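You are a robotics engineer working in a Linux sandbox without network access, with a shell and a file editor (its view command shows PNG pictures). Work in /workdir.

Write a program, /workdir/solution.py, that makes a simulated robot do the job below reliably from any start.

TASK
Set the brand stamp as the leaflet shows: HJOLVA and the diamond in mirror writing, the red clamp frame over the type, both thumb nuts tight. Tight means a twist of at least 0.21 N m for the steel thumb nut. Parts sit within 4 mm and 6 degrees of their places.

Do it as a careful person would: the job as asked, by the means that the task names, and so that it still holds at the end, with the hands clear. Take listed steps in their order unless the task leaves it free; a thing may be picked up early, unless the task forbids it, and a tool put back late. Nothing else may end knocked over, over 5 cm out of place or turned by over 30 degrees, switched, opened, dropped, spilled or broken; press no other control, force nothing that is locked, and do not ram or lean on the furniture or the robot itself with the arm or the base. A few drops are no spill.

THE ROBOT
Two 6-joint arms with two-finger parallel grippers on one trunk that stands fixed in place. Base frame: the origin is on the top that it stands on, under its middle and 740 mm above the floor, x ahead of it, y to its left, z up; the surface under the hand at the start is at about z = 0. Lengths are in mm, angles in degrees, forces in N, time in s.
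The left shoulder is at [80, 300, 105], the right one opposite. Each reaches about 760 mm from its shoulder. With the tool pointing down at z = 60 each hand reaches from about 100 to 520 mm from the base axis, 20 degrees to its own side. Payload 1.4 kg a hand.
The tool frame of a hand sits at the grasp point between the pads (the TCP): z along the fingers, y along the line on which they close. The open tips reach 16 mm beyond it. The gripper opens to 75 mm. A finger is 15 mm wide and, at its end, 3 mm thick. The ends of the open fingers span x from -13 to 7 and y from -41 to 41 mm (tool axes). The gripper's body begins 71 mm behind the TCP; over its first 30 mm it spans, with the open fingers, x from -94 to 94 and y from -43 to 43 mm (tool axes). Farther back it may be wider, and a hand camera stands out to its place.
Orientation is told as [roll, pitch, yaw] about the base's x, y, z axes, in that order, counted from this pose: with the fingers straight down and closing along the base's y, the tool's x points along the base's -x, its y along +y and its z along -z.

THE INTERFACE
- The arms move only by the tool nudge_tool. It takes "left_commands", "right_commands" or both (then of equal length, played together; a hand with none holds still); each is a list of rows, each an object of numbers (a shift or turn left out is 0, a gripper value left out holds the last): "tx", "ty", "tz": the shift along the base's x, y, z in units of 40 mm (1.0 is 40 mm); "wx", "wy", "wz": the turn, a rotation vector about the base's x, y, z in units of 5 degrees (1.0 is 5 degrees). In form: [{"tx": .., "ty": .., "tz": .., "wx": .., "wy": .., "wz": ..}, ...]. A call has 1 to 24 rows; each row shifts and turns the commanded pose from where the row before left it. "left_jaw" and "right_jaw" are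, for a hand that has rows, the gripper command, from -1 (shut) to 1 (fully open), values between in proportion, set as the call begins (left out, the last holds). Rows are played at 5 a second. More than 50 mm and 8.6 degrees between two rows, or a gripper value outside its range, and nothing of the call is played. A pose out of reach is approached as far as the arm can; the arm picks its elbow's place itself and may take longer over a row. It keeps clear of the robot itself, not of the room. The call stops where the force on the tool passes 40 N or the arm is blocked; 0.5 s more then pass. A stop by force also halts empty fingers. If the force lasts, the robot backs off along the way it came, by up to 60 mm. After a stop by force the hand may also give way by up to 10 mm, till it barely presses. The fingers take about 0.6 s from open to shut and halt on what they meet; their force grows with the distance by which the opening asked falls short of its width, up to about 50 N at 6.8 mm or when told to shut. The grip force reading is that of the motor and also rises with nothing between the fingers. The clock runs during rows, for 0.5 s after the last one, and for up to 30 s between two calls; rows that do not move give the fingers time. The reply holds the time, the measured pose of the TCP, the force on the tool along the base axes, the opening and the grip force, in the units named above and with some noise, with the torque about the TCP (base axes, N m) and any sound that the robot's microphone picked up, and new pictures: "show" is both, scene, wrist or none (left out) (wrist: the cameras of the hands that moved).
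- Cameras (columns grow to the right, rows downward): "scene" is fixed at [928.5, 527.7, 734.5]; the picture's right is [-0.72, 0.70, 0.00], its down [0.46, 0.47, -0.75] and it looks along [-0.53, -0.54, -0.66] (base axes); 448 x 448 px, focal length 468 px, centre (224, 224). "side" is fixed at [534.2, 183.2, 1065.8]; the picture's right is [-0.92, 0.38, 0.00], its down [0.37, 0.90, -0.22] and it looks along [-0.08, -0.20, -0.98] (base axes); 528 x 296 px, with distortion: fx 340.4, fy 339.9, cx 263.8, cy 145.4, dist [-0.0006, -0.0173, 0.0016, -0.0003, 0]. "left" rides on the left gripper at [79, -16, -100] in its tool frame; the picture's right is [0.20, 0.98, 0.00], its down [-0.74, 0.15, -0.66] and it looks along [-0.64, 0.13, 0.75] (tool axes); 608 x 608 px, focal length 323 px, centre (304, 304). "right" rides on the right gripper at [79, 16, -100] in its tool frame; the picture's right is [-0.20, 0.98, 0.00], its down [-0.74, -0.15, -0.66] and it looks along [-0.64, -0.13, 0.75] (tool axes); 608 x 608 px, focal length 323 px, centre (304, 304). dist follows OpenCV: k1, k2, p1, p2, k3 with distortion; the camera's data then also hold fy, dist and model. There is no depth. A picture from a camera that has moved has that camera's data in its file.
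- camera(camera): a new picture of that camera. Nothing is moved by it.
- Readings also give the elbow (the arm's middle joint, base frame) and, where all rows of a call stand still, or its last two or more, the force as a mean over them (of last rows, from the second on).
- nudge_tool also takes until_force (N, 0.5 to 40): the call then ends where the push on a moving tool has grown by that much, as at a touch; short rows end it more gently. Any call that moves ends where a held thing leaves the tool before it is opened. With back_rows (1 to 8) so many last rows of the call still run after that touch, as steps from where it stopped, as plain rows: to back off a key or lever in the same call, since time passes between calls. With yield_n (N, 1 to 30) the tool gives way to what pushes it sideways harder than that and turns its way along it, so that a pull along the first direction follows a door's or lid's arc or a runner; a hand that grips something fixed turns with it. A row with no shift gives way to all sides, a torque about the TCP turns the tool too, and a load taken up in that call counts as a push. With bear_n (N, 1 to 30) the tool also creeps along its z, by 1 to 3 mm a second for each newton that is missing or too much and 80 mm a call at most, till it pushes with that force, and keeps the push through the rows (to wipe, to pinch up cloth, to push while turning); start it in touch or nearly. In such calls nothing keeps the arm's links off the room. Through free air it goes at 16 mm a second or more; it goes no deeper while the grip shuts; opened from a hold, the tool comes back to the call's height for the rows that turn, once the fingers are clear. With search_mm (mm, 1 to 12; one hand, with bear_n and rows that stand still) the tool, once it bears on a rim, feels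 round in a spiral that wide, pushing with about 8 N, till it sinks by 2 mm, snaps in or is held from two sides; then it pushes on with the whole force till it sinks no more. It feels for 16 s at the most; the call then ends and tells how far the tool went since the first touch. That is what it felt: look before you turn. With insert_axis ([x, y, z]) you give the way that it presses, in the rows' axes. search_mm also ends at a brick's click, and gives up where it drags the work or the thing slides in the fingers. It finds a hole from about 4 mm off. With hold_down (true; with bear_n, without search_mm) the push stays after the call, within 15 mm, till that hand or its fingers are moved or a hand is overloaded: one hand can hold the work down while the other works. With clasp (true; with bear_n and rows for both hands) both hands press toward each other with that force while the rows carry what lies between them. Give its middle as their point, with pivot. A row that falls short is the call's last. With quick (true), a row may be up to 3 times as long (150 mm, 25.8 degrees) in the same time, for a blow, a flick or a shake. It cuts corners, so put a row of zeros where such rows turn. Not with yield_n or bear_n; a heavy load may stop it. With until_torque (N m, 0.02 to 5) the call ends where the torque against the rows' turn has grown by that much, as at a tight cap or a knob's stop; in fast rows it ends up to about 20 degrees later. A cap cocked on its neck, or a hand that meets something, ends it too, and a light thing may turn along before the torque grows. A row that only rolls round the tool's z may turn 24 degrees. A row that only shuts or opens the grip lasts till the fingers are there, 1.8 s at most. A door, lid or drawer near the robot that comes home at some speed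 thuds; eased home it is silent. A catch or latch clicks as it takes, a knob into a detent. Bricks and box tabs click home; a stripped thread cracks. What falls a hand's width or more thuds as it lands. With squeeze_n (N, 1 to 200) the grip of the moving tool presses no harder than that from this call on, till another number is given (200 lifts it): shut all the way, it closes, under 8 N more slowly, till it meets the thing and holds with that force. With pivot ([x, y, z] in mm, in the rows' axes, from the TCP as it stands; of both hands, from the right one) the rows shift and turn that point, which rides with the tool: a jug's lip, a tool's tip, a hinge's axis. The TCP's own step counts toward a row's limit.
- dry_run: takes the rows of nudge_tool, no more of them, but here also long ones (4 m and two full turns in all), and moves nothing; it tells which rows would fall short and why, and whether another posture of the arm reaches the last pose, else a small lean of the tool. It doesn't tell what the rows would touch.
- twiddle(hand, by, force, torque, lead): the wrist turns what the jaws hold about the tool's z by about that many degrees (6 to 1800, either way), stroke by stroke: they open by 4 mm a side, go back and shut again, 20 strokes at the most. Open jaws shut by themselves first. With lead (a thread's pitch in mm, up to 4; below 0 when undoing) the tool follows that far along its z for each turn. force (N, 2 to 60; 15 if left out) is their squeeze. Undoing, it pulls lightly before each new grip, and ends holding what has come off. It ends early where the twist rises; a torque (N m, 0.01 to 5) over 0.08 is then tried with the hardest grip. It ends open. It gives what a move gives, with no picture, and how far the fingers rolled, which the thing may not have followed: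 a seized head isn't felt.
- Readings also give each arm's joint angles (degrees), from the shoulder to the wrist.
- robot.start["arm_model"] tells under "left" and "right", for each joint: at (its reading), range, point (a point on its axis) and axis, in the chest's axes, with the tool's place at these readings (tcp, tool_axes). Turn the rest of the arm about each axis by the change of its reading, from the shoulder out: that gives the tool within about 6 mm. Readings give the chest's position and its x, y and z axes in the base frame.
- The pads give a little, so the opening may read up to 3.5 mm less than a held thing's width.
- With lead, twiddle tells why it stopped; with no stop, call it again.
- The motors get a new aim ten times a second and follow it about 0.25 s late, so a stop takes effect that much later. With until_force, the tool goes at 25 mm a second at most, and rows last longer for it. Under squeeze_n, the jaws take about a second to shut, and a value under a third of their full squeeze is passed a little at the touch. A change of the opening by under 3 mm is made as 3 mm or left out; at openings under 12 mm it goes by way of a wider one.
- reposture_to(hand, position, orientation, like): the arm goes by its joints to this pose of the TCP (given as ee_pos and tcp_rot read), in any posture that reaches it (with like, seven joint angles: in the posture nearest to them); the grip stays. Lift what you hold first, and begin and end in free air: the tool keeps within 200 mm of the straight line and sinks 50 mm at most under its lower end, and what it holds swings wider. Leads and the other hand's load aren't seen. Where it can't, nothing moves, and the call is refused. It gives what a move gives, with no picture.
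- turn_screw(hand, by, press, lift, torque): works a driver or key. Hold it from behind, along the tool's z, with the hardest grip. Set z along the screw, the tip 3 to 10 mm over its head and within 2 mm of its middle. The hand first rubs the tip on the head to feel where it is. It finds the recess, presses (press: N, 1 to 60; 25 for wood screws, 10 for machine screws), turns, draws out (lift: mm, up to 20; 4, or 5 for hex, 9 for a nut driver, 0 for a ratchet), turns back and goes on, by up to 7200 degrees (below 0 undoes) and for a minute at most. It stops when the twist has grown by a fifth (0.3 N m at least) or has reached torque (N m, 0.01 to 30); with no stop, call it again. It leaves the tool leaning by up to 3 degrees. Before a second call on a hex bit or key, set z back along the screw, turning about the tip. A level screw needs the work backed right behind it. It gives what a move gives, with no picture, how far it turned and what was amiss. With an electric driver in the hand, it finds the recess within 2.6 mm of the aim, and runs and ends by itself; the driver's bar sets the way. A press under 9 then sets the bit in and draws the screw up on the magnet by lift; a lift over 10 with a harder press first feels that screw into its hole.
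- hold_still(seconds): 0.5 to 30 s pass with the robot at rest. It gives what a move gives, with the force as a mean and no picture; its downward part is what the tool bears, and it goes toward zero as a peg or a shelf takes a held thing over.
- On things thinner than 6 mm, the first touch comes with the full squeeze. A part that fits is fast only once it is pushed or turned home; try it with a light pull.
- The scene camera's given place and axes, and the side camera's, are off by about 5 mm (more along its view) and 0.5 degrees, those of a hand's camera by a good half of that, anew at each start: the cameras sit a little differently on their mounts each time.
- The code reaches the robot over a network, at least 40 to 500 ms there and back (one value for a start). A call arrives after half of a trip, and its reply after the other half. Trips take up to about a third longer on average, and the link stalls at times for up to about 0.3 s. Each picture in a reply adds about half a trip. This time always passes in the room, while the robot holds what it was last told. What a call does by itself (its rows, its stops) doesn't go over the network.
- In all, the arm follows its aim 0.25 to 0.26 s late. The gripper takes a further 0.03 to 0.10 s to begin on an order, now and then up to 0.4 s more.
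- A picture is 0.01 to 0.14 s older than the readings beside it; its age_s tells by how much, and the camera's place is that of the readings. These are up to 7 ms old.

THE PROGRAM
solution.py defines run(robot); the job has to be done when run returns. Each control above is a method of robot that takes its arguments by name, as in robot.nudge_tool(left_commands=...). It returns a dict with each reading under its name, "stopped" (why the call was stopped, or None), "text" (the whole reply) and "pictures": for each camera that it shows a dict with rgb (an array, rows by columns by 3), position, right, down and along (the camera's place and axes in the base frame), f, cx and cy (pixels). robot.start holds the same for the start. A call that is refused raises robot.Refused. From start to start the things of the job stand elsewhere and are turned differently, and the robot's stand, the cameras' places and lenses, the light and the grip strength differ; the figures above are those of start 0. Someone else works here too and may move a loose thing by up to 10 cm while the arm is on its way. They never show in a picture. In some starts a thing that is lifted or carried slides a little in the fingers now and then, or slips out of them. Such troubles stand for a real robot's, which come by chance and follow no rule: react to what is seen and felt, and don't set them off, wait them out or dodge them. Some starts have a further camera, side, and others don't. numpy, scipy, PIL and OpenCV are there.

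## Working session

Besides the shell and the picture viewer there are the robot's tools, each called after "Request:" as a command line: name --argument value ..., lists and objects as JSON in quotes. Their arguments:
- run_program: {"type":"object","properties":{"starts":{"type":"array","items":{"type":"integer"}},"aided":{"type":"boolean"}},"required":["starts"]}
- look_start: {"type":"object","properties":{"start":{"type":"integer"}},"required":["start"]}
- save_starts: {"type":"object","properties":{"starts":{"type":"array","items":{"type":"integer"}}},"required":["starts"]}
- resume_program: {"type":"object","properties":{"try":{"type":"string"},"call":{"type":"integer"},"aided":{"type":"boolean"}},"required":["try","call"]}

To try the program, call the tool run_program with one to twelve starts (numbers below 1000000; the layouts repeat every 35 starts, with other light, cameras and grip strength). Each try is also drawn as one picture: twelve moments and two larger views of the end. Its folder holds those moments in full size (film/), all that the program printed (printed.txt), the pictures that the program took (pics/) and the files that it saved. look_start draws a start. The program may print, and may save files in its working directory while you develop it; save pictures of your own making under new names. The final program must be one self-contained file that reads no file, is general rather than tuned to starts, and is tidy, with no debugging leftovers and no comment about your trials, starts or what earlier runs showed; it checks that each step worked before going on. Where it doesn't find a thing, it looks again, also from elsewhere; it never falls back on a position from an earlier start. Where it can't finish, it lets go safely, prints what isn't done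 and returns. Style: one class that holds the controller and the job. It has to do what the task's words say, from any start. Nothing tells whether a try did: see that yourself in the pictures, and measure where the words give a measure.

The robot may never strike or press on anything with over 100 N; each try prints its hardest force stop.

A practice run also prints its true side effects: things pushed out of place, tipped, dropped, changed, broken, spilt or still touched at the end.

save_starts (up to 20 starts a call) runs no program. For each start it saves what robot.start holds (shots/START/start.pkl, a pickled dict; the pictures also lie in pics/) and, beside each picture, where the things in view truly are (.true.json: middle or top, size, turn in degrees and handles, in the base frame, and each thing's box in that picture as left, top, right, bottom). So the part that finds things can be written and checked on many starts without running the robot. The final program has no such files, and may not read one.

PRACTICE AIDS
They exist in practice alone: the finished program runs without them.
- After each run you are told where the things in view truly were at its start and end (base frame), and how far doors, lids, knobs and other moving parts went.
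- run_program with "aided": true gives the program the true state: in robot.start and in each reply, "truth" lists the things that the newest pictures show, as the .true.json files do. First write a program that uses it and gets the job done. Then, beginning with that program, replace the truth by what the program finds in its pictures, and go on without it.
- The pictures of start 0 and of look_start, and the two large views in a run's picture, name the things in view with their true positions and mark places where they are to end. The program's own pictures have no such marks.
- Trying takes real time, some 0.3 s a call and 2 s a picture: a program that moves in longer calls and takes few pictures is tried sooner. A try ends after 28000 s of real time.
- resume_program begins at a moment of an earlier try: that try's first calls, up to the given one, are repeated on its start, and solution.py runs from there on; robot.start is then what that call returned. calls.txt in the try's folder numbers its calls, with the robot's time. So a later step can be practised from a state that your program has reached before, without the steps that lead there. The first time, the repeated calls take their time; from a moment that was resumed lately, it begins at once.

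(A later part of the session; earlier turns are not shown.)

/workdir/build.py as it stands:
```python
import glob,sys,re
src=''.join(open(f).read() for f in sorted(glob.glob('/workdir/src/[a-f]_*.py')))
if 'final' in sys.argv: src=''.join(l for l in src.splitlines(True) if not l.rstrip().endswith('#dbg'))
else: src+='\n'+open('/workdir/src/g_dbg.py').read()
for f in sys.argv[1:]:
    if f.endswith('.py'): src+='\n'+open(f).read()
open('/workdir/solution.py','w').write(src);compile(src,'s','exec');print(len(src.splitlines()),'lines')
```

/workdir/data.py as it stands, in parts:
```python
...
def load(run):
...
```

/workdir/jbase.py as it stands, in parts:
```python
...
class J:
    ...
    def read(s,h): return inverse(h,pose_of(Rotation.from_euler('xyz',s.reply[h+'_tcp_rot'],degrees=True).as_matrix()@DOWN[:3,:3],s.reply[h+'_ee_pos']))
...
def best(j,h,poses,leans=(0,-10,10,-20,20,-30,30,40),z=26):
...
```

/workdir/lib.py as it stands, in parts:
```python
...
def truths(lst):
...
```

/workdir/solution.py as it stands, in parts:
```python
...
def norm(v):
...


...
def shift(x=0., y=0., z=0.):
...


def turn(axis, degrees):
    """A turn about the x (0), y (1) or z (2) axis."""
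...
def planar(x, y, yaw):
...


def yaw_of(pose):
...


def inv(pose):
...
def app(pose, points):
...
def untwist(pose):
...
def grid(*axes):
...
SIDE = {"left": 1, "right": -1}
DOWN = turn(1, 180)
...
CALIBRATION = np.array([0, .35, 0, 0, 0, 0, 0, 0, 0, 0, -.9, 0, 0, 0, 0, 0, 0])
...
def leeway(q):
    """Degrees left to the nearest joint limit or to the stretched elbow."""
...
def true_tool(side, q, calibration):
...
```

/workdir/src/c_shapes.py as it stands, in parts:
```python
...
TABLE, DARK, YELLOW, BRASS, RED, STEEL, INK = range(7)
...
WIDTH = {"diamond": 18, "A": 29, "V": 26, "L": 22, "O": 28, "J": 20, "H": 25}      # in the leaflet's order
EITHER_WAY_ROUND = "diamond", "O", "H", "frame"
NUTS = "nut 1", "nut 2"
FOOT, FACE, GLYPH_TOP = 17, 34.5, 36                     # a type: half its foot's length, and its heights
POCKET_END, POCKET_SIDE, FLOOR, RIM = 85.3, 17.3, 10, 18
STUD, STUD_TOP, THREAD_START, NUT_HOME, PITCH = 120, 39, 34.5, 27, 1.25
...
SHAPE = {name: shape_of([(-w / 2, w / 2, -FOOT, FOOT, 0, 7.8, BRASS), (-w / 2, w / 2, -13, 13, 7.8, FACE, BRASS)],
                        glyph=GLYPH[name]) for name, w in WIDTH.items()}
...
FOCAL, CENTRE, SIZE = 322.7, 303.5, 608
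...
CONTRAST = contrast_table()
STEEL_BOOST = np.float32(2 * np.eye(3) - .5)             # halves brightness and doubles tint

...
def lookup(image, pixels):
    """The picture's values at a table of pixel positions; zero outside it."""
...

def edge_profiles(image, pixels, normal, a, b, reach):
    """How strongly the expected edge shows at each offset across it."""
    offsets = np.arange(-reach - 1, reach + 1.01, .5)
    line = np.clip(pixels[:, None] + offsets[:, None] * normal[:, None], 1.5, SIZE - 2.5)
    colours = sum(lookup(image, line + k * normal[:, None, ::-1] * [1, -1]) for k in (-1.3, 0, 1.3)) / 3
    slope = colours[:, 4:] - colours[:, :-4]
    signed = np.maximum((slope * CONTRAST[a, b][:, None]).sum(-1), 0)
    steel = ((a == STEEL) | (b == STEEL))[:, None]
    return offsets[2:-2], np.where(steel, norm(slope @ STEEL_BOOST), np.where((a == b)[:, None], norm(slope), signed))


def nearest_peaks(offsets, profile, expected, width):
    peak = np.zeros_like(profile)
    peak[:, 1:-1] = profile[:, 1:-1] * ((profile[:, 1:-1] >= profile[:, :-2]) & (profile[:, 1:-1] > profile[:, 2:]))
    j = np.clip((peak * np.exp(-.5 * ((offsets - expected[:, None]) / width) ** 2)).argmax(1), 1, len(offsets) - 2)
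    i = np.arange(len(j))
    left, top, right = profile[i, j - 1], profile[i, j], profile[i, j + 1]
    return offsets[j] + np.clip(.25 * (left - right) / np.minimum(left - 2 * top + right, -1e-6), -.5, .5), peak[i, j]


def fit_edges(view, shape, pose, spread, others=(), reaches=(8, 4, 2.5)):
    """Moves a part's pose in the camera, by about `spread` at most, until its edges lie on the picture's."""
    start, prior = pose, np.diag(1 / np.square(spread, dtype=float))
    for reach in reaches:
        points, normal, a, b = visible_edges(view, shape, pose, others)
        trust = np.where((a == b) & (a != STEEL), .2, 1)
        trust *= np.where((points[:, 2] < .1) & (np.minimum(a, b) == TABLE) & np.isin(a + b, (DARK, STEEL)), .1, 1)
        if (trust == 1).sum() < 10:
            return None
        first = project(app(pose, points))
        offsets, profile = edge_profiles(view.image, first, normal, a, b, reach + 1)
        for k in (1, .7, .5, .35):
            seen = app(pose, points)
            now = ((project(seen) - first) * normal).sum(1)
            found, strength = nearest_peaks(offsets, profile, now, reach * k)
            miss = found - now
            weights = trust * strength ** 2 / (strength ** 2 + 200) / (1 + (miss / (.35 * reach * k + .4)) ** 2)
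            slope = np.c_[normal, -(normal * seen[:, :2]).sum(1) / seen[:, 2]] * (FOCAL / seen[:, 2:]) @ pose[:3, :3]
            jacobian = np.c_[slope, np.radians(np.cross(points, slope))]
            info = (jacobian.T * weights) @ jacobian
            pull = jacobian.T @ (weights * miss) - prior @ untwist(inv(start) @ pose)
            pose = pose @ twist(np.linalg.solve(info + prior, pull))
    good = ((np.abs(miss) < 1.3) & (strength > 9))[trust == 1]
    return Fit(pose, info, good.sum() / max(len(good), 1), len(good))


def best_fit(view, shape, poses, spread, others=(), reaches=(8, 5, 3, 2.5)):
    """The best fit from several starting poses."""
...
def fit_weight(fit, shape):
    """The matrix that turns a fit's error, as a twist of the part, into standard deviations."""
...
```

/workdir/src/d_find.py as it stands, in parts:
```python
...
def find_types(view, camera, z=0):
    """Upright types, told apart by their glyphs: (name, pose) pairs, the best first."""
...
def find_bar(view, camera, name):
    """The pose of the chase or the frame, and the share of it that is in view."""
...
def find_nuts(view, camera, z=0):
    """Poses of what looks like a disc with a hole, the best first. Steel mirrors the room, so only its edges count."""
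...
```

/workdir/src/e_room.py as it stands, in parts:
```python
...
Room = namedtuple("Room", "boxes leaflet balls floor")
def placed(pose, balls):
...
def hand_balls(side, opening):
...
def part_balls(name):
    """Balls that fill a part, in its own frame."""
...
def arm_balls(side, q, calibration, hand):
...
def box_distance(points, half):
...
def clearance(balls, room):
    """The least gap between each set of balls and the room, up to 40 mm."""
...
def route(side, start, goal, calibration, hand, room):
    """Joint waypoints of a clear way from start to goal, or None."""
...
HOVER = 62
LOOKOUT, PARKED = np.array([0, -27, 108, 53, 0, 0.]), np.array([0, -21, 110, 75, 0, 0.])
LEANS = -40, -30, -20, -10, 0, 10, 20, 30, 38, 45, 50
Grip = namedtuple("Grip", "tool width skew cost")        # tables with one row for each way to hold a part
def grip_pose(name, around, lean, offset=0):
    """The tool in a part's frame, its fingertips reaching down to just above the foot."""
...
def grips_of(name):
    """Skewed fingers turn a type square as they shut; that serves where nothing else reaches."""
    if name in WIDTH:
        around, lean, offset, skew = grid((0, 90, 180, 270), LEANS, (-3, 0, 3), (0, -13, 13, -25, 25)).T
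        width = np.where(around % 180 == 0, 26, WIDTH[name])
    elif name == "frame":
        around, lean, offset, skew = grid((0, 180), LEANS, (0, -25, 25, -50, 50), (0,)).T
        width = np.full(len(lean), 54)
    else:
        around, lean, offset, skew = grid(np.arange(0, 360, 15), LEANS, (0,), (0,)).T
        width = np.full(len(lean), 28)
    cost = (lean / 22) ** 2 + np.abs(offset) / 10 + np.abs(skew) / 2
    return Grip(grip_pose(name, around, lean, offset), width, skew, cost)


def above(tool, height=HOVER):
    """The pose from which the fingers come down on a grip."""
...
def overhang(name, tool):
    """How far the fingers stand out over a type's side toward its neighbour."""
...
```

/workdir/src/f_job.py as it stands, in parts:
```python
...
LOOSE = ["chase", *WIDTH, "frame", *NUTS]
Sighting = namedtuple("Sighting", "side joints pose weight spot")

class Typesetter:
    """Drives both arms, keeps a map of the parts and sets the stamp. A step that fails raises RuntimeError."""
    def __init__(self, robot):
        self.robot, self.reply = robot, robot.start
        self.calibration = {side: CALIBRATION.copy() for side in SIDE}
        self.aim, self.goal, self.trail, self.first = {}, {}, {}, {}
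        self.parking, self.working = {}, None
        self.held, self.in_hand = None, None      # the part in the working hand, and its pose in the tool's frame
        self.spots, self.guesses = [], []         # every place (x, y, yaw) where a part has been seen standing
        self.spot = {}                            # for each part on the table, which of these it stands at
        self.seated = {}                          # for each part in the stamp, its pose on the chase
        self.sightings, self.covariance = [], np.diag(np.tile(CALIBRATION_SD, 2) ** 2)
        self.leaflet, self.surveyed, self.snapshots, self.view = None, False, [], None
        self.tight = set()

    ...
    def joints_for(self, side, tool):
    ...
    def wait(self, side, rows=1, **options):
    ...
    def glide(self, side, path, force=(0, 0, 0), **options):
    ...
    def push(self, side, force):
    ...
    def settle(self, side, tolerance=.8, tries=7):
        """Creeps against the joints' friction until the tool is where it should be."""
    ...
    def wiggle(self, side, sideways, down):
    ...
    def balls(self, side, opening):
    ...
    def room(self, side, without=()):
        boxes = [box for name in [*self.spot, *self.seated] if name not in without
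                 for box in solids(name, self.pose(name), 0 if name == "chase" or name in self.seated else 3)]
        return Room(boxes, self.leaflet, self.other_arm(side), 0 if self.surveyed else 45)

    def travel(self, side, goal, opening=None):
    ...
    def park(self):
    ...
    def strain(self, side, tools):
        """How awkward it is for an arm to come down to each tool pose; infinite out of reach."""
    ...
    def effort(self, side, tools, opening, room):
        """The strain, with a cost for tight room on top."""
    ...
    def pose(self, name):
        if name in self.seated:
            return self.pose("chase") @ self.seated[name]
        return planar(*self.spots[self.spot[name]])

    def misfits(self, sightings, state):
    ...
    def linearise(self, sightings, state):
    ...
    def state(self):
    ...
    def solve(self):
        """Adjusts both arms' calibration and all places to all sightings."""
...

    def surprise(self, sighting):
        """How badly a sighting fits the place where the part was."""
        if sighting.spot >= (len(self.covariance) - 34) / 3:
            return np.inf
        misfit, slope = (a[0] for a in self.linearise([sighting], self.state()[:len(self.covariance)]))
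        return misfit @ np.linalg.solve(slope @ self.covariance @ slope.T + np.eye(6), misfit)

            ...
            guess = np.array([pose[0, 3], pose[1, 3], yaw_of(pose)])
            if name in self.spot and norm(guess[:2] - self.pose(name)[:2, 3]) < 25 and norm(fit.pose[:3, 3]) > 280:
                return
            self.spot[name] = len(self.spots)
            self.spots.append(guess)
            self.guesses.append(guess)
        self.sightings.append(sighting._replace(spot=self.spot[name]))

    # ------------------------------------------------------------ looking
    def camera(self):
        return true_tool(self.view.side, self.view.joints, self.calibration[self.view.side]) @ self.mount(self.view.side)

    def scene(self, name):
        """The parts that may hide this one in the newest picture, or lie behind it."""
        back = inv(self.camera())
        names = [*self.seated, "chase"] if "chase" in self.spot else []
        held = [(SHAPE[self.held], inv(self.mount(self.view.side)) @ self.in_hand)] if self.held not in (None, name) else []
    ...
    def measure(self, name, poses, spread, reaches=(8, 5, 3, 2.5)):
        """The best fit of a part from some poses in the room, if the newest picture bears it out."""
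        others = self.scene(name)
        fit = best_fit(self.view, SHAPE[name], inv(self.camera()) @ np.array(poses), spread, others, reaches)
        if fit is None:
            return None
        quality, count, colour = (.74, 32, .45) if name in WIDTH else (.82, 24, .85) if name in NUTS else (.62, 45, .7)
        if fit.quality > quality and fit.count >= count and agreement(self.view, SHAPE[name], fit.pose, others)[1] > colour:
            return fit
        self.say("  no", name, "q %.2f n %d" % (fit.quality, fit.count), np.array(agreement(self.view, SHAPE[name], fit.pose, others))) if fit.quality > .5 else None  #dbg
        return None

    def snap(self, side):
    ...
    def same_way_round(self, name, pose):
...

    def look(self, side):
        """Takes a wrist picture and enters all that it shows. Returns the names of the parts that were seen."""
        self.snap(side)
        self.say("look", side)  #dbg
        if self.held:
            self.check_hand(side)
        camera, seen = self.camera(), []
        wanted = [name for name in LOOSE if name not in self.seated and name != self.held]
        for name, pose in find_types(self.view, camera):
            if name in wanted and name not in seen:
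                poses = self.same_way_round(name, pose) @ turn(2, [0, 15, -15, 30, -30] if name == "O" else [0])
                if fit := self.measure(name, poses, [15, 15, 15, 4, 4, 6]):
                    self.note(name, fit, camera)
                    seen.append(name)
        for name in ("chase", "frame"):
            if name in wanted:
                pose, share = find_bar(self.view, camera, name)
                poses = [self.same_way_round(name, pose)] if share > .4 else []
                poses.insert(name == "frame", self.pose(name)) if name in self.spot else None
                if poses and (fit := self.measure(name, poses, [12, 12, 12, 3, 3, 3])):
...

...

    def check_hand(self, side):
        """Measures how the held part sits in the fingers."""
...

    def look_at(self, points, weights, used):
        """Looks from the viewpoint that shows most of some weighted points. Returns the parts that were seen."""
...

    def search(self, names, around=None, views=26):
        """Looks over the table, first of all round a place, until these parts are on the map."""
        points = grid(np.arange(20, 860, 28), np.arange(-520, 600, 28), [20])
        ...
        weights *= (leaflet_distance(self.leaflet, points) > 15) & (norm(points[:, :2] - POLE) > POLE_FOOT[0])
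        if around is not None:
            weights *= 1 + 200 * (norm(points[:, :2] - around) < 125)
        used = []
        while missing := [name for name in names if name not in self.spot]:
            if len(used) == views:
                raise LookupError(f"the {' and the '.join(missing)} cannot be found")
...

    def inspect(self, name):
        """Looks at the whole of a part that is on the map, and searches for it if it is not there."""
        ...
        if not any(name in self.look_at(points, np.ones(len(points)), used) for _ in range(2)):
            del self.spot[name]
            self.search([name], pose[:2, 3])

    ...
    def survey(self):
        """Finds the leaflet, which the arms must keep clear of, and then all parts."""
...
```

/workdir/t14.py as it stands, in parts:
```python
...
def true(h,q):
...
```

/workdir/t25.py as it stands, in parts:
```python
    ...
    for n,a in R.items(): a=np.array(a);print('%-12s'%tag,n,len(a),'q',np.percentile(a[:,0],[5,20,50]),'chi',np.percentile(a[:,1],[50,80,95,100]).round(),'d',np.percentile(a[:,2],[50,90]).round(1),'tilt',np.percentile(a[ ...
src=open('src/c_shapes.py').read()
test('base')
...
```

```bash
cd /workdir && python3 - <<'E'
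s=open('src/c_shapes.py').read()
a=s.index("def edge_profiles");b=s.index("def nearest_peaks")
s=s[:a]+'''def edge_profiles(image, pixels, normal, a, b, reach):
    """How strongly the expected edge shows at each offset across it. Soft edges, as of shadows, count little."""
    offsets = np.arange(-reach - 3, reach + 3.01, .5)
    line = np.clip(pixels[:, None] + offsets[:, None] * normal[:, None], 1.5, SIZE - 2.5)
    colours = sum(lookup(image, line + k * normal[:, None, ::-1] * [1, -1]) for k in (-1.3, 0, 1.3)) / 3
    slope = colours[:, 4:] - colours[:, :-4]
    slope = slope[:, 4:-4] - (slope[:, :-8] + slope[:, 8:]) * np.where((a == BRASS) | (b == BRASS), 0, .36)[:, None, None]
    signed = np.maximum((slope * CONTRAST[a, b][:, None]).sum(-1), 0)
    either_way = ((a == STEEL) | (b == STEEL) | (np.minimum(a, b) == TABLE) & (a + b == DARK))[:, None]
    return offsets[6:-6], np.where(either_way, norm(slope @ TINT_BOOST), np.where((a == b)[:, None], norm(slope), signed))


'''+s[b:]
s=s.replace("STEEL_BOOST = np.float32(2 * np.eye(3) - .5)             # halves brightness and doubles tint","TINT_BOOST = np.float32(2.4 * np.eye(3) - .63)           # weighs tint more than brightness")
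s=s.replace("np.isin(a + b, (DARK, STEEL)), .1, 1)","np.isin(a + b, (DARK, STEEL, RED)), .15, 1)")
open('src/c_shapes.py','w').write(s)
s=open('src/d_find.py').read().replace("STEEL_BOOST","TINT_BOOST");open('src/d_find.py','w').write(s)
s=open('src/e_room.py').read().replace("grid(np.arange(0, 360, 15), LEANS, (0,), (0,))","grid(np.arange(0, 360, 20), LEANS, (0,), (0,))");open('src/e_room.py','w').write(s)

s=open('src/f_job.py').read()
s=s.replace("""        self.seated = {}                          # for each part in the stamp, its pose on the chase
""","""        self.seated = {}                          # for each part in the stamp, its pose on the chase
        self.astray = {}                          # for each part that neither stands nor sits right, its pose
        self.last_at, self.relays, self.stud = {}, dict.fromkeys(LOOSE, 0), {}
""")
s=s.replace("for name in [*self.spot, *self.seated] if name not in without","for name in [*self.spot, *self.seated, *self.astray] if name not in without")
s=s.replace("""        return planar(*self.spots[self.spot[name]])
""","""        return self.astray[name] if name in self.astray else planar(*self.spots[self.spot[name]])

    def forget(self, name):
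        self.last_at[name] = self.pose(name)[:2, 3]
        for places in (self.spot, self.seated, self.astray):
            places.pop(name, None)

    def enter(self, name, pose):
        \"\"\"Gives a part a new place on the table, where no other part can stand.\"\"\"
        for other in list(self.spot):
            if other not in ("chase", "frame") and name not in ("chase", "frame") and norm((self.pose(other) - pose)[:2, 3]) < 17:
                self.forget(other)
        self.astray.pop(name, None)
        self.spot[name] = len(self.spots)
        self.spots.append(np.array([pose[0, 3], pose[1, 3], yaw_of(pose)]))
        self.guesses.append(self.spots[-1])
""")
a=s.index("    def surprise");b=s.index("    # ------------------------------------------------------------ looking")
s=s[:a]+'''    def sighting(self, name, fit):
        return Sighting(self.view.side, self.view.joints, fit.pose, fit_weight(fit, SHAPE[name]), self.spot.get(name))

    def surprise(self, name, fit):
        """How badly a fit agrees with the place where the part was: about 6 if it is still there."""
        if name not in self.spot:
            return np.inf
        misfit, slope = (a[0] for a in self.linearise([self.sighting(name, fit)], self.state()))
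        covariance = np.diag(np.tile([9., 9, 4], len(self.spots) + 12)[2:])
        covariance[:len(self.covariance), :len(self.covariance)] = self.covariance
        return misfit @ np.linalg.solve(slope @ covariance @ slope.T + np.eye(6), misfit)

    def note(self, name, fit):
        """Enters a part that was seen on the table, at a new place if it is no longer at its old one."""
        surprise, pose = self.surprise(name, fit), self.camera() @ fit.pose
        self.say("  saw", name, "q %.2f n %d s %.0f" % (fit.quality, fit.count, surprise), untwist(pose) if surprise > 70 else "")  #dbg
        if surprise > 70:
            if name in self.spot and norm((pose - self.pose(name))[:2, 3]) < 25 and norm(app(fit.pose, SHAPE[name].middle)) > 280:
                return
            self.enter(name, pose)
        self.sightings.append(self.sighting(name, fit))

'''+s[b:]
s=s.replace("""(.74, 32, .45) if name in WIDTH else (.82, 24, .85) if name in NUTS else (.62, 45, .7)
        if fit.quality > quality and""","""(.72, 17, .45) if name in WIDTH else (.8, 17, .85) if name in NUTS else (.75, 40, .7)
        if fit.quality > quality + .12 * (fit.count < 32) and""")
a=s.index("    def look(self");b=s.index("    def check_hand")
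s=s[:a]+'''    def look(self, side, expected=None):
        """Takes a wrist picture and enters all that it shows. Returns the names of the parts that were seen."""
        self.snap(side)
        self.say("look", side)  #dbg
        if self.held:
            self.check_hand(side)
        camera, fits = self.camera(), {}
        wanted = [name for name in LOOSE if name not in self.seated and name != self.held]
        for name, pose in find_types(self.view, camera):
            if name in wanted and not fits.get(name) and not self.on_chase(pose):
                poses = self.same_way_round(name, pose) @ turn(2, [0, 15, -15, 30, -30] if name == "O" else [0])
                fits[name] = self.measure(name, poses, [15, 15, 15, 4, 4, 6])
        for name in {"chase", "frame"} & set(wanted):
            pose, share = find_bar(self.view, camera, name)
            found = [self.same_way_round(name, pose)] if share > .4 else []
            known = [self.pose(name)] if name in self.spot else []
            fits[name] = self.measure(name, known + found if self.seated and name == "chase" else found + known, [12, 12, 12, 3, 3, 3])
        fits.update(self.nuts_in_view([name for name in NUTS if name in wanted]))
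        fits = {name: fit for name, fit in fits.items() if fit}
        for name, fit in fits.items():
            self.note(name, fit)
        if expected in self.spot and expected not in fits and (fit := self.follow(expected)):
            fits[expected] = fit
            self.note(expected, fit)
        if fits:
            self.solve()
        return list(fits)

    def follow(self, name):
        """A part's fit near the pose where it is thought to be."""
        poses = shift([0, 4, -4, 0, 0], [0, 0, 0, 4, -4]) @ self.pose(name)
        return self.measure(name, poses, [6, 6, 6, 2, 2, 1] if name in NUTS else [6, 6, 6, 3, 3, 4])

    def on_chase(self, pose):
        return "chase" in self.spot and box_distance(app(inv(self.pose("chase")), pose[:3, 3]), SHAPE["chase"].half) < 5

    def nuts_in_view(self, names):
        """The nuts look alike, so each one that is seen is taken for the one that it fits best."""
        poses = [pose for pose in find_nuts(self.view, self.camera()) if not self.on_chase(pose)] if names else []
        fits = [fit for pose in poses if (fit := self.measure(NUTS[0], [pose], [8, 8, 5, 2, 2, 1]))]
        pairs = []
        for k, fit in enumerate(fits):
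            for name in names:
                if name not in self.spot:
                    pairs.append((70, k, name))
                elif norm((self.camera() @ fit.pose - self.pose(name))[:2, 3]) < 130:
                    pairs.append((self.surprise(name, fit), k, name))
        taken = {}
        for _, k, name in sorted(pairs):
            if name not in taken and k not in taken.values():
                taken[name] = k
        return {name: fits[k] for name, k in taken.items()}

'''+s[b:]
s=s.replace("""        others = self.scene(name)
        fit = best_fit(self.view, SHAPE[name], inv(self.camera()) @ np.array(poses), spread, others, reaches)""","""        others = self.scene(name)
        fit = best_fit(self.view, SHAPE[name], [inv(self.camera()) @ pose for pose in poses], spread, others, reaches)""")
s=s.replace("""            del self.spot[name]
            self.search([name], pose[:2, 3])""","""            self.forget(name)
            self.search([name])""")
s=s.replace("def search(self, names, around=None, views=26):","def search(self, names, views=30):").replace('"""Looks over the table, first of all round a place, until these parts are on the map."""','"""Looks over the table, first of all where they were last, until these parts are on the map."""')
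s=s.replace("""        if around is not None:
            weights *= 1 + 200 * (norm(points[:, :2] - around) < 125)
""","""        for name in set(names) & set(self.last_at):
            weights *= 1 + 200 * (norm(points[:, :2] - self.last_at[name]) < 125)
""").replace("if name not in self.spot]:\n            if len(used)","if name not in self.spot and name not in self.astray]:\n            if len(used)")
s=s.replace("#MORE\n",'''    # ------------------------------------------------------------ choosing a grip
    def row_end(self, name):
        """Where along the chase the types before this one end."""
        before = list(WIDTH)[:list(WIDTH).index(name)]
        packed = sum(WIDTH[other] for other in before) - POCKET_END
        return max(packed, self.seated[before[-1]][0, 3] + WIDTH[before[-1]] / 2) if before else packed

    def goals(self, name):
        """The poses on the chase that are right for a part."""
        if name in NUTS:
            return shift(self.stud[name], 0, THREAD_START) @ turn(2, np.arange(0, 360, 20))
        place = shift(z=RIM) if name == "frame" else shift(min(self.row_end(name), POCKET_END - WIDTH[name]) + WIDTH[name] / 2, 0, FLOOR)
        return place @ turn(2, [0, 180] if name in EITHER_WAY_ROUND else [0])

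    def fitting_effort(self, side, name, tools):
        """For each way to hold a part, what it costs to fit it so, and the best of its goals."""
        goals = self.goals(name)
        on_chase = (goals[:, None] @ tools).reshape(-1, 4, 4)
        _, first, same = np.unique(on_chase.round(2).reshape(-1, 16) + 0, axis=0, return_index=True, return_inverse=True)
        poses = self.pose("chase") @ on_chase[first]
        cost = self.effort(side, poses, RELEASE.get(name, 35), self.room(side, [name])) + self.strain(side, shift(z=25) @ poses)
        cost = cost[same.ravel()].reshape(len(goals), -1)
        if name in WIDTH:
            cost += np.where(np.abs(tools[:, 1, 1]) > .9, 0, np.inf)
            cost += overhang(name, turn(2, yaw_of(goals))[:, None] @ tools) * {"diamond": 0, "J": .6, "H": 2}.get(name, .3)
        return cost.min(0), goals[cost.argmin(0)]

    def choose_grip(self, name):
        """The arm, the grip and the opening to take a part with, and whether that grip also serves to fit it."""
        grips, options = grips_of(name), []
        fitting = {side: self.fitting_effort(side, name, grips.tool)[0] for side in SIDE}
        easiest = min((cost + grips.cost).min() for cost in fitting.values())
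        if np.isinf(easiest):
            raise LookupError(f"the place of the {name} is out of reach")
        tools = self.pose(name) @ turn(2, grips.skew) @ grips.tool
        for side in SIDE:
            for spare, extra in ((24, 0), (13, 3)):
                opening = np.minimum(grips.width + spare + .4 * np.abs(grips.skew), 75)
                taking = self.effort(side, tools, opening, self.room(side, [name])) + grips.cost + extra + .5 * (side != self.working)
                for direct, cost in ((True, taking + fitting[side]), (False, taking + easiest + 5 + 20 * self.relays[name])):
                    k = cost.argmin()
                    options.append((cost[k], side, Grip(*(column[k] for column in grips)), opening[k], direct))
        cost, *choice = min(options, key=lambda option: option[0])
        if np.isinf(cost):
            raise LookupError(f"the {name} is out of reach")
        self.say("PLAN", name, "%.1f" % cost, choice[0], untwist(choice[1].tool @ DOWN), choice[1].skew, choice[2:])  #dbg
        return choice

    def choose_spot(self, side, name):
        """A free place on the table for the held part, from which an arm can take it to its goal."""
        spots = planar(*grid(np.arange(130, 500, 30), np.arange(-330, 361, 30), np.arange(0, 360, 30)).T)
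        tools = spots @ inv(self.in_hand)
        cost = self.strain(side, tools) + norm((spots - self.pose("chase"))[:, :2, 3]) / 150 + norm((tools - self.tool(side))[:, :2, 3]) / 400
        spots, tools, cost = (a[np.isfinite(cost)] for a in (spots, tools, cost))
        free = clearance(placed(spots, part_balls(name)), self.room(side)._replace(floor=-99))
        cost += np.where(free > 14, np.maximum(35 - free, 0) / 8, np.inf)
        grips, onward, totals = grips_of(name), [], []
        for other in SIDE:
            fitting = self.fitting_effort(other, name, grips.tool)[0] + grips.cost
            for k in np.argsort(fitting)[:4]:
                onward.append((other, k))
                totals.append(cost + np.minimum(fitting[k] + self.strain(other, spots @ grips.tool[k]), 500 + norm(spots[:, :2, 3] - [250, 0])))
        totals, rooms = np.array(totals), {other: self.room(other) for other in SIDE}
        for option, i in zip(*np.unravel_index(np.argsort(totals, axis=None)[:1500], totals.shape)):
            other, k = onward[option]
            if np.isfinite(totals[option, i] + self.effort(side, tools[i:i + 1], min(self.opening(side) + 20, 75), rooms[side])[0]) and (
                    totals[option, i] > 500 or np.isfinite(self.effort(other, spots[i:i + 1] @ grips.tool[k], min(grips.width[k] + 24, 75), rooms[other])[0])):
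                return spots[i]
        raise RuntimeError(f"there is no room to put the {name} down")

    # ------------------------------------------------------------ taking and putting down
    def take(self, side, name, grip, opening):
        """Takes a part and lifts it. Returns False if a look from close by calls for a new plan."""
        planned = self.pose(name) @ turn(2, grip.skew) @ grip.tool
        self.travel(side, self.joints_for(side, above(planned)), opening)
        seen = self.look(side, name)
        if name in self.astray and (fit := self.follow(name)):
            self.astray[name] = self.camera() @ fit.pose
        elif name not in seen:
            self.inspect(name) if name in self.spot else self.forget(name) if name in self.astray else None
            return False
        tool = self.pose(name) @ turn(2, grip.skew) @ grip.tool
        change = untwist(inv(planned) @ tool)
        if norm(change[:3]) > 14 or norm(change[3:]) > 10 or np.isinf(self.effort(side, tool[None], opening, self.room(side, [name]))[0]):
            return False
        self.line(side, above(tool, 26))
        self.settle(side, 1.5, 2)
        self.line(side, tool, 5)
        self.settle(side, 1.2, 3)
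        self.say("  pre", untwist(inv(tool) @ self.tool(side)))  #dbg
        if self.tool(side)[2, 3] - tool[2, 3] > 5:
            raise RuntimeError(f"the fingers did not get down beside the {name}")
        self.wait(side, 5, opening=0, squeeze_n=200)
        self.forget(name)
        self.say("  shut", self.opening(side))  #dbg
        if not -3.5 < self.opening(side) - grip.width < 2:
            raise RuntimeError(f"the fingers did not get hold of the {name}")
        self.held, self.in_hand = name, inv(grip.tool)
        self.line(side, above(tool), 6)
        return True

    def let_go(self, side, opening):
        """Opens the fingers and draws them up."""
        self.held = None
        self.push(side, [0, 0, 0])
        self.wait(side, 3, opening=opening)
        self.rise(side)

    def rise(self, side):
        tool = true_tool(side, self.goal[side], self.calibration[side])
        height = np.clip(88 - tool[2, 3], 0, HOVER)
        ways = np.array([shift(z=height) @ tool, above(tool, height)])
        self.line(side, ways[int(leeway(self.joints_for(side, ways[0])) < 1)], 6)

    def put_down(self, side, name):
        spot = self.choose_spot(side, name)
        self.say("RELAY", name, untwist(spot))  #dbg
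        self.travel(side, self.joints_for(side, above(spot @ inv(self.in_hand))))
        self.look(side)
        tool, opening = spot @ inv(self.in_hand), min(self.opening(side) + 20, 75)
        room = self.room(side)
        if clearance(placed(spot, part_balls(name)), room._replace(floor=-99)) < 6 or clearance(placed(tool, hand_balls(side, opening)), room._replace(floor=-6)) < -2:
            raise RuntimeError("the place is no longer free")
        self.line(side, above(tool, 10))
        self.settle(side, 1.5, 2)
        self.line(side, shift(z=-1) @ tool, 3, force=[0, 0, -2.5])
        pose = self.tool(side) @ self.in_hand
        self.relays[name] += 1
        self.enter(name, turn(2, 0) @ pose if name not in NUTS else shift(*pose[:3, 3]))
        self.let_go(side, opening)

    # ------------------------------------------------------------ fitting the parts
    def chase_near(self, point):
        """The chase's pose as the newest picture shows it round one of its points."""
        fit = self.measure("chase", [self.pose("chase")], [2, 2, 2, .6, .6, .6], (4, 2.5))
        seen = self.camera() @ fit.pose if fit else self.pose("chase")
        level = turn(2, yaw_of(seen))
        self.say("  chase", app(seen, point) - app(self.pose("chase"), point), "%.2f" % (yaw_of(inv(self.pose("chase")) @ seen)), fit and fit.count)  #dbg
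        return shift(*app(seen, point) - app(level, point)) @ level

    def hover(self, side, goal, height, asides=((0, 0),)):
        """Brings the held part over its goal and measures both. Returns the chase's pose."""
        before = self.pose("chase")
        tools = before @ shift(*np.transpose(asides), height - goal[2, 3]) @ goal @ inv(self.in_hand)
        q = self.joints_for(side, tools)
        gap = clearance(arm_balls(side, q, self.calibration[side], self.balls(side, self.opening(side))), self.room(side))
        score = np.minimum(leeway(q), 10) + np.minimum(np.nan_to_num(gap), 10)
        self.travel(side, q[score.argmax()])
        if "chase" not in self.look(side):
            self.inspect("chase")
            raise RuntimeError("the chase was not seen under the hand")
        if np.abs(untwist(inv(before) @ self.pose("chase"))).max() > 12:
            raise RuntimeError("the chase has been moved")
        return self.chase_near(goal[:3, 3])

    def held_on(self, side, chase):
        return inv(chase) @ self.tool(side) @ self.in_hand

    def fit_type(self, side, name, goal):
        """Tilts a type into the pocket along one wall, stands it up and pushes it against the row."""
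        way_round, last = turn(2, yaw_of(goal)), name == list(WIDTH)[-1]
        packed = goal[0, 3]
        gap = 5 if last else min(5 + overhang(name, way_round @ inv(self.in_hand)), (POCKET_END - packed - WIDTH[name] / 2) / 2)
        chase = self.hover(side, shift(gap) @ goal, 60)

        def tool(x, inside_wall, z, tilt, wall):
            return (chase @ shift(x, wall * (POCKET_SIDE - inside_wall), z) @ turn(0, -wall * tilt) @ shift(0, -wall * FOOT)
                    @ way_round @ inv(self.in_hand))

        wall = max((-1, 1), key=lambda w: leeway(self.joints_for(side, tool(packed, 3.5, RIM + 6, 6, w))))
        x, down, to_wall, to_row = packed + gap, np.array([0, 0, -2.]), 1.5 * wall * chase[:3, 1], -chase[:3, 0]
        self.line(side, tool(x, 3.5, 50, 6, wall))
        self.settle(side, 1.5, 3)
        self.line(side, tool(x, 3.5, RIM + 6, 6, wall), 5)
        self.settle(side, 1)
        self.say("  hover", untwist(self.held_on(side, chase)), "x %.1f" % x)  #dbg
        if last:
            x, down = packed, down + 1.5 * to_row
            self.line(side, tool(x, 3.5, RIM + 5, 6, wall), 1.5, force=1.5 * to_row)
        self.line(side, tool(x, 3.5, RIM - 5, 6, wall), 2, force=down * [1, 1, 0])
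        self.line(side, tool(x, 0, RIM - 5, 6, wall), 1, force=down)
        self.push(side, down + to_wall)
        self.say("  wall", untwist(self.held_on(side, chase)))  #dbg
        self.line(side, tool(x, 0, FLOOR, 0, wall), 2, force=down + to_wall)
        self.push(side, [0, 0, -4])
        self.press_home(side, chase, FLOOR + 3.5, name)
        if not last:
            packed = sum(list(WIDTH.values())[:list(WIDTH).index(name)]) + WIDTH[name] / 2 - POCKET_END
            self.line(side, tool(packed, .3, FLOOR, 0, wall), 1.5, force=[0, 0, -1.5])
            self.push(side, [0, 0, -1.5] + to_row * (2.5 + .6 * len(self.seated)))
        self.say("  packed", untwist(self.held_on(side, chase)), "x %.1f" % packed)  #dbg
        self.seated[name] = shift(packed, 0, FLOOR) @ way_round
        self.let_go(side, 35)

    def press_home(self, side, chase, height, name):
        """Works the held part down until its foot is below a height on the chase."""
        for sideways in (1.5, 2.5, 4, None):
            self.say("  down", untwist(self.held_on(side, chase)))  #dbg
            if self.held_on(side, chase)[2, 3] < height:
                return
            if sideways:
                self.wiggle(side, sideways, 4.5)
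        raise RuntimeError(f"the {name} does not go down")

    def fit_frame(self, side, goal):
        """Hooks the frame's window on one side of the type, levels it and lowers it over the studs."""
        chase = self.hover(side, goal, HOVER, ((0, 55), (0, -55), (0, 35), (0, -35)))
        middle = (self.seated["H"][0, 3] + WIDTH["H"] / 2 - POCKET_END) / 2

        def tool(x, aside, z, tilt, wall):
            return chase @ shift(x, wall * aside, z) @ turn(0, -wall * tilt) @ turn(2, yaw_of(goal)) @ inv(self.in_hand)

        wall = max((-1, 1), key=lambda w: leeway(self.joints_for(side, tool(0, 4, 54, 10, w))))
        to_type = -wall * chase[:3, 1]
        self.line(side, tool(middle, 4, HOVER, 5, wall))
        self.line(side, tool(middle, 4, 54, 10, wall), 4)
        self.settle(side)
        self.say("  hover", untwist(self.held_on(side, chase)))  #dbg
        self.line(side, tool(middle, 4, 42, 10, wall), 2)
        self.line(side, tool(middle, 0, 41, 10, wall), 1, force=[0, 0, -1])
        self.push(side, 1.5 * to_type + [0, 0, -2])
        self.say("  wall", untwist(self.held_on(side, chase)))  #dbg
        self.line(side, tool(middle / 2, 0, 37, 0, wall), 2, force=.5 * to_type + [0, 0, -2])
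        self.line(side, tool(0, 0, 32, 0, wall), 2, force=[0, 0, -2])
        self.press_home(side, chase, 35, "frame")
        self.line(side, tool(0, 0, RIM, 0, wall), 2, force=[0, 0, -3])
        self.press_home(side, chase, RIM + 3.5, "frame")
        self.seated["frame"] = goal
        self.let_go(side, RELEASE["frame"])

    def fit_nut(self, side, name, goal):
        """Sets a nut on the tip of its stud."""
        chase = self.hover(side, goal, HOVER)
        tool = chase @ goal @ inv(self.in_hand)
        self.line(side, shift(z=9.5) @ tool, 5)
        self.settle(side, .7)
        self.say("  hover", untwist(self.held_on(side, chase)))  #dbg
        self.line(side, tool, 1.5)
        self.push(side, [0, 0, -3])
        self.press_home(side, chase, THREAD_START + 2.3, name)
        if norm((self.held_on(side, chase) - goal)[:2, 3]) > 4:
            raise RuntimeError(f"the {name} has missed its stud")
        self.seated[name] = shift(*goal[:3, 3])
        self.let_go(side, RELEASE[name])

    def check_seat(self, side, name):
        """Looks whether a part that has been let go sits in its place."""
        for attempt in range(3):
            if attempt:
                points = app(self.pose(name), SHAPE[name].middle + SHAPE[name].half * grid(*[(-1, 1)] * 3))
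                self.look_at(points, np.ones(len(points)), [(self.view.side, self.view.joints)])
            else:
                self.look(side)
            if fit := self.follow(name):
                pose = inv(self.chase_near(self.seated[name][:3, 3])) @ self.camera() @ fit.pose
                miss = untwist(inv(self.seated[name]) @ pose)
                self.say("  seat", name, miss, "q %.2f n %d" % (fit.quality, fit.count))  #dbg
                if np.all(np.abs(miss) < [9, 3, 4.5, 4, 4, 5]):
                    self.seated[name][0, 3] = pose[0, 3] if name in WIDTH else self.seated[name][0, 3]
                    return
        self.forget(name)
        if fit:
            self.astray[name] = self.camera() @ fit.pose
        raise RuntimeError(f"the {name} does not sit right")

    def bring(self, name):
        """One move of a part toward its place in the stamp. Returns whether it is there."""
        if name in self.seated:
            return True
        if self.held != name:
            self.search([name])
            side, grip, opening, direct = self.choose_grip(name)
            if not self.take(side, name, grip, opening):
                return False
        else:
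            side, direct = self.working, True
        cost, goal = (a[0] for a in self.fitting_effort(side, name, inv(self.in_hand)[None]))
        if not direct or np.isinf(cost):
            self.put_down(side, name)
            return False
        self.say("FIT", name)  #dbg
        if name in WIDTH:
            self.fit_type(side, name, goal)
        elif name in NUTS:
            self.fit_nut(side, name, goal)
        else:
            self.fit_frame(side, goal)
        self.check_seat(side, name)
        return True

    # ------------------------------------------------------------ turning the nuts
    def choose_stroke(self, name):
        """The arm, its lean and the angles between which it can turn a nut farthest."""
        angles, options = np.arange(0, 720, 8), []
        for side in SIDE:
            for lean in LEANS[2:]:
                tools = [self.pose("chase") @ shift(self.stud[name], 0, z + 2) @ grip_pose(name, angles, lean) for z in (NUT_HOME, THREAD_START)]
                cost = sum(self.effort(side, t, RELEASE[name], self.room(side, [name])) for t in tools)
                cost[1:][~(np.abs(np.diff(self.joints_for(side, tools[0]), axis=0)).max(1) < 25)] = np.inf
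                for count in range(4, 24):
                    sums = np.lib.stride_tricks.sliding_window_view(cost, count).mean(1)
                    i = sums.argmin()
                    options.append((sums[i] + (lean / 14) ** 2 + 300 / count, side, lean, angles[i + count - 1], angles[i]))
        cost, *choice = min(options)
        if np.isinf(cost):
            raise LookupError(f"the {name} cannot be turned from here")
        self.say("STROKE", name, "%.1f" % cost, choice)  #dbg
        return choice

    def tighten(self, name):
        """Turns a nut down stroke by stroke. The squeeze is such that the pads slip before the thread is hurt."""
        side, lean, start, end = self.choose_stroke(name)
        angles = np.linspace(start, end, int((start - end) / 7.9) + 1)
        stud = shift(self.stud[name], 0, 0)
        self.travel(side, self.joints_for(side, above(self.pose(name) @ grip_pose(name, start, lean), 35)), RELEASE[name])
        self.look(side)
        chase, squeeze, twists = self.chase_near([self.stud[name], 0, NUT_HOME]), 30, []

        def stroke():
            return chase @ stud @ shift(z=self.seated[name][2, 3] + 2) @ grip_pose(name, angles, lean)

        self.line(side, above(stroke()[0], 14))
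        self.settle(side, 1.2, 3)
        self.line(side, stroke()[0], 4)
        for count in range(int(3400 / (start - end))):
            self.settle(side, 1.3, 2)
            self.wait(side, 4, opening=0, squeeze_n=squeeze)
            if abs(self.opening(side) - 27.3) > 2.5:
                raise RuntimeError(f"the fingers did not get hold of the {name}")
            self.seated[name][2, 3] = max(self.seated[name][2, 3] - PITCH * (start - end) / 360, NUT_HOME)
            self.glide(side, self.joints_for(side, stroke()[1:]), force=[0, 0, -3 if count < 2 else -1])
            twists.append(self.reply[side + "_ft_torque"][2])
            self.say("  stroke", count, self.opening(side), self.reply[side + "_gripper_force"], self.reply[side + "_ft_torque"], untwist(inv(stroke()[-1]) @ self.tool(side)))  #dbg
            running = min(np.median(twists[:5]), .25)
            if min(twists[-2:]) > running + TWIST:
                self.let_go(side, RELEASE[name])
                self.seated[name][2, 3] = NUT_HOME
                self.check_seat(side, name)
                self.tight.add(name)
                return True
            if running + .12 < twists[-1] < running + TWIST and self.seated[name][2, 3] < NUT_HOME + 1:
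                squeeze += 8
            self.wait(side, 1, opening=RELEASE[name])
            self.glide(side, self.joints_for(side, stroke()[-2::-1]))
        raise RuntimeError(f"the {name} does not come tight")

    # ------------------------------------------------------------ the whole job
    def recover(self):
        """After a step has failed: frees the hand and lifts it, with its part if it still holds one."""
        side = self.working
        if side is None:
            return
        self.wait(side, 2)
        if self.held and self.opening(side) < 15:
            self.last_at[self.held], self.held = self.tool(side)[:2, 3], None
        if not self.held and self.tool(side)[2, 3] < 70:
            self.wait(side, 3, opening=min(self.opening(side) + 10, 75))
        self.rise(side)

    def persist(self, step, name):
        failed = False
        for _ in range(14):
            try:
                if failed:
                    self.recover()
                if step(name):
                    return
                failed = False
            except (RuntimeError, self.robot.Refused) as trouble:
                print(f"Trying again: {trouble}.")
                self.say("TROUBLE", trouble)  #dbg
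                failed = True
        raise LookupError(f"the {name} has failed too often")

    def set_stamp(self):
        self.survey()
        for name in [*WIDTH, "frame"]:
            self.persist(self.bring, name)
        self.search(NUTS)
        along = [(inv(self.pose("chase")) @ self.pose(name))[0, 3] for name in NUTS]
        self.stud = dict(zip(NUTS, (-STUD, STUD) if along[0] < along[1] else (STUD, -STUD)))
        for name in NUTS:
            self.persist(lambda nut: self.bring(nut) and self.tighten(nut), name)
        self.park()
        self.audit()  #dbg


def run(robot):
    Typesetter(robot).set_stamp()
''')
s=s.replace("""Sighting = namedtuple""","""RELEASE = {"frame": 68, **dict.fromkeys(NUTS, 37)}       # the opening that lets a fitted part go
TWIST = .27                                              # N m that a nut has to bear, with a margin over the task's
Sighting = namedtuple""")
open('src/f_job.py','w').write(s)
E
python3 build.py
cat > t26.py <<'E'
import os;os.chdir('/tmp')
exec(open('/workdir/solution.py').read())
import json,sys,time
exec('def tname'+open('/workdir/lib.py').read().split('def tname')[1].split('def load_view')[0])
LF={5:(634,174,-94),7:(569,188,-86)}
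def world(s):
    th=sum((json.load(open(f'/workdir/shots/{s}/pics/000_{c}.true.json'))['things'] for c in ('scene','side','left','right')),[])
    seen=[];[seen.append(t) for t in th if t['centre'] not in [u['centre'] for u in seen]];T=truths(seen)
    class R: start=pickle.load(open(f'/workdir/shots/{s}/start.pkl','rb'))
    j=Typesetter(R);j.leaflet=T.get('leaflet',planar(*LF.get(s,(0,0,0))));j.surveyed=True
    for n in LOOSE: j.enter(n,T[n])
    for side in SIDE:
        choices = PARKED + np.outer([0, -12, -25], np.eye(6)[0]) * SIDE[side]
        gap = clearance(arm_balls(side, choices, CALIBRATION, hand_balls(side, 14)), Room([], j.leaflet, None, 0))
        j.goal[side]=j.parking[side] = choices[np.argmax(np.minimum(gap, 35))]
    j.tool=lambda side:true_tool(side,j.goal[side],j.calibration[side]);j.opening=lambda side:27
    return j
def go(j,side,T,o):
    if j.working not in(None,side): j.goal[j.working]=j.parking[j.working]
    j.working=side;q=j.joints_for(side,T);w=route(side,j.goal[side],q,j.calibration[side],j.balls(side,o),j.room(side));j.goal[side]=q
    return '!' if w is None else '~'*(len(w)-1)
if __name__=='__main__':
  for s in eval(sys.argv[1]):
    j=world(s);out=[];t0=time.time()
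    along=[(inv(j.pose("chase"))@j.pose(n))[0,3] for n in NUTS];j.stud=dict(zip(NUTS,(-STUD,STUD) if along[0]<along[1] else (STUD,-STUD)))
    for n in LOOSE[1:]:
        o=n[0]+n[-1]*(n in NUTS)+':'
        try:
          for k in range(4):
            side,g,op,direct=j.choose_grip(n);lean=np.degrees(np.arcsin(g.tool[2,0]))
            o+='%s%d%s'%(side[0],round(lean),'s%d'%g.skew if g.skew else '')+go(j,side,above(j.pose(n)@turn(2,g.skew)@g.tool),op)
            j.forget(n);j.held=n;j.in_hand=inv(g.tool)
            if direct:
                goal=j.fitting_effort(side,n,g.tool[None])[1][0];o+=go(j,side,j.pose('chase')@shift(z=60-goal[2,3])@goal@g.tool,27);j.held=None;j.seated[n]=goal
                if n in WIDTH and overhang(n,turn(2,yaw_of(goal))@g.tool)>2: o+='o%d'%overhang(n,turn(2,yaw_of(goal))@g.tool)
                break
            sp=j.choose_spot(side,n);o+=go(j,side,above(sp@g.tool),27)+'>';j.held=None;j.relays[n]+=1;j.enter(n,sp)
          if n in NUTS: h,l,a,b=j.choose_stroke(n);o+='[%s%d %d]'%(h[0],l,a-b)
        except (LookupError,RuntimeError) as e:
            o+='FAIL '+str(e)[:9];j.held=None
            if n not in j.seated:
                if n in j.spot: j.forget(n)
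                j.seated[n]=j.goals(n)[0]
        out.append(o)
    print(s,' '.join(out),'%.0fs'%(time.time()-t0),flush=True)
E
export OMP_NUM_THREADS=1; (python3 t26.py "range(0,35,2)" > /tmp/a.txt 2>&1 &) ; python3 t26.py "range(1,35,2)" >/tmp/b.txt 2>&1; sleep 15; sort -n /tmp/a.txt /tmp/b.txt
```

```text
1689 lines
0 d:r-30o5 A:r-45 V:l-30>r-38 L:r0~>r-45o3 O:FAIL the place J:FAIL the place H:FAIL the place f:r-45 n1:FAIL the place n2:r-38[r30 120] 2s
1 d:r-30 A:r-10>l-10 V:l-10>l-10 L:l-20 O:l-20 J:r-20>l-20 H:l-20 f:l-10 n1:l-20[l10 176] n2:r-20[r10 176] 3s
2 d:r-38 A:r-10>l-10 V:l10o11 L:r0>r-30 O:r-38 J:r-20 H:l-20 f:l-20 n1:l-20[l10 176] n2:r-20[r10 176] 3s
3 d:l-45o8 A:r-10>r-50 V:r-20>l-50o2 L:FAIL the place O:FAIL the place J:FAIL the place H:FAIL the place f:l0>l-45 n1:FAIL the place n2:l-38[l38 96] 2s
4 d:r-30 A:r-10!>l-10 V:l-20>l-10 L:r-10>r-20 O:l-10 J:l-20>l-20 H:l-20 f:l-10 n1:l-20[l10 176] n2:r-20[r10 176] 4s
5 d:l-20o3 A:r-38 V:l-10 L:l-30 O:l-20 J:r-10>l-20 H:l-20 f:l10 n1:l-20[l10 176] n2:l-20[r20 144] 3s
6 d:r-30 A:r-30 V:l-10>l-10 L:r-20 O:l-20 J:r-20 H:l-20 f:l-10 n1:l-20[l10 176] n2:r-20[r10 176] 2s
7 d:l0 A:l0 V:l0o9 L:l-10 O:l-10 J:r-10>l-10 H:l-20~~ f:l0 n1:l-20[l10 176] n2:l-20[l10 176] 3s
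8 d:r-20o3 A:r-20 V:l0 L:r-10>l-10 O:l-10 J:r-10 H:l-10 f:l-10 n1:l-10[l0 176] n2:r0[r0 176] 3s
9 d:r-20o3 A:r-10>l-20 V:l-20 L:r-20 O:r-30 J:r0>l-20 H:l-20>l10 f:l-10 n1:l-20[l10 176] n2:r-20[r10 176] 3s
10 d:l-30>l-10 A:l-20>l-10 V:r-10~>l-10 L:l-50>l-10 O:r-10>l-10 J:l-10>l-10! H:l-10 f:l-20 n1:l-10[l10 176] n2:r-30[l20 152] 4s
11 d:r-20o3 A:r-20 V:l-30 L:r-10>r-20 O:l-20 J:l-20 H:l-20 f:r-20 n1:l10[l10 176] n2:r-20[r10 176] 3s
12 d:l-20o3 A:l10 V:l-30>r-38~ L:r-38 O:l10 J:l10 H:l-30>r-20 f:r-30 n1:l-20[l20 136] n2:l-20[l10 176] 3s
13 d:r-30 A:r-30 V:l0 L:l-10!>l-10! O:l-20 J:l-30 H:l-20 f:l-20 n1:l-10[l10 176] n2:l-20[r10 176] 3s
14 d:l-30 A:l-10>l-20 V:l-20>l-20 L:l-20 O:l10 J:r-10>l10 H:l-30 f:l-20 n1:l-30[l30 120] n2:l-30[l10 176] 3s
15 d:l-30 A:l-20 V:l-20>l10 L:l10 O:l10 J:l0 H:l-45>r-30 f:l-10 n1:l-30[l20 144] n2:l-20[l10 176] 3s
16 d:r-20o3 A:r-20 V:l-10>l-20 L:l-20>r-20 O:l10>l-10 J:r-20 H:l-20 f:l-20 n1:l10[l10 176] n2:r-20[r10 176] 3s
17 d:l-20o3 A:r-10>l-20 V:l-10 L:r10>l-20 O:l-20 J:r-20 H:r-20 f:l-20 n1:l-20[l10 176] n2:r-30[r10 176] 3s
18 d:r-20o3 A:r-10>r-20 V:r-50s-13>r-20 L:l-30 O:r-38 J:r-10>r-20 H:r-50s-25>r-10 f:r-30 n1:l-38[r30 104] n2:r-20[r10 176] 3s
19 d:r-38 A:r-30>l-10 V:l0 L:r-10>r-30 O:l-10 J:r-20 H:l-20 f:l-10 n1:l-20[l10 176] n2:l-20[r10 176] 3s
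20 d:r-30 A:r-10>l-20 V:l-20 L:l-30 O:l-20 J:r-20 H:l-30 f:l-20 n1:l-20[l10 176] n2:r-20[r10 176] 3s
21 d:r-30o5 A:r-20 V:l10 L:r-30 O:l-10 J:r0>l10 H:l0 f:l-10 n1:l-20[l10 176] n2:l-20[r20 144] 3s
22 d:r-38>l-20o3 A:l-20 V:l0>l-10 L:r-30 O:l-10 J:l-10>l10 H:l10 f:l-10 n1:l-20[l10 176] n2:l-20[r10 176] 3s
23 d:r-30 A:l-20>r-20 V:FAIL the V is  L:r-10>r-20 O:r-20 J:r-20 H:r-30 f:r-20 n1:FAIL the nut 1 n2:r-10[r10 176] 2s
24 d:l-10 A:r-10>l-10 V:l-20 L:l-20 O:l-20 J:r-20>l-20 H:l-20 f:r-10>l10 n1:l-10[l10 176] n2:r-38[l20 136] 4s
25 d:r-10>l-10 A:r-10>l-10 V:l0>l-10 L:l-20 O:l-20 J:r-10>l-20 H:l-20 f:l-20 n1:l-20[l10 176] n2:r-20[r20 152] 4s
26 d:l-30 A:r-10>l-30 V:l-20 L:r-30>l-20 O:l-10 J:l-45 H:l-20 f:r-10>l-20 n1:l-10[l10 176] n2:r-30[r30 128] 3s
27 d:r-30 A:r-10>l-10 V:l0>l-10 L:l-20 O:r10>l-20 J:l-30 H:l-20 f:l-10 n1:l-10[l10 176] n2:r-20[r10 176] 3s
28 d:l-20o3 A:r-10>l-20 V:l-20>l-10~ L:r-20 O:l-20 J:l-20~~ H:l-20 f:l-20 n1:l-10[l10 176] n2:r-20[r10 176] 3s
29 d:l20 A:l-30 V:l-30>l10 L:l20 O:l-45~~ J:r-30 H:l-30>r-30 f:l-20 n1:l-30[l20 120] n2:l-20[l10 176] 3s
30 d:r-45 A:r-38 V:l-38>r-38 L:r-10>r-38 O:l-20>r-30 J:r-10>r-30 H:l-10>r-30 f:r-38 n1:l-30[l38 120] n2:l-30[r20 144] 4s
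31 d:r-38 A:r-20>l-20 V:l-10>l-20 L:r-10>l-30 O:r-30 J:r0>r-20 H:l-20 f:l-20 n1:l-20[l10 176] n2:l-30[r20 152] 3s
32 d:r-30 A:r-10>r-20 V:l-20>r-20 L:l-10>r-20 O:FAIL the O is  J:r-10 H:r-38>r-10 f:r-20 n1:FAIL the nut 1 n2:r-30[r10 176] 3s
33 d:r-30 A:l-10 V:l-20 L:r-20 O:l-20 J:r-20 H:l-20 f:l-20 n1:l-20[l10 176] n2:r-20[r10 176] 2s
34 d:r0>r-30 A:r-10>r-30 V:r-30>r-20 L:r-20 O:r-45s13>r-20 J:l-10>r-20 H:l-38~ f:r-30 n1:r-38[r38 88] n2:r-20[r10 176] 3s
```

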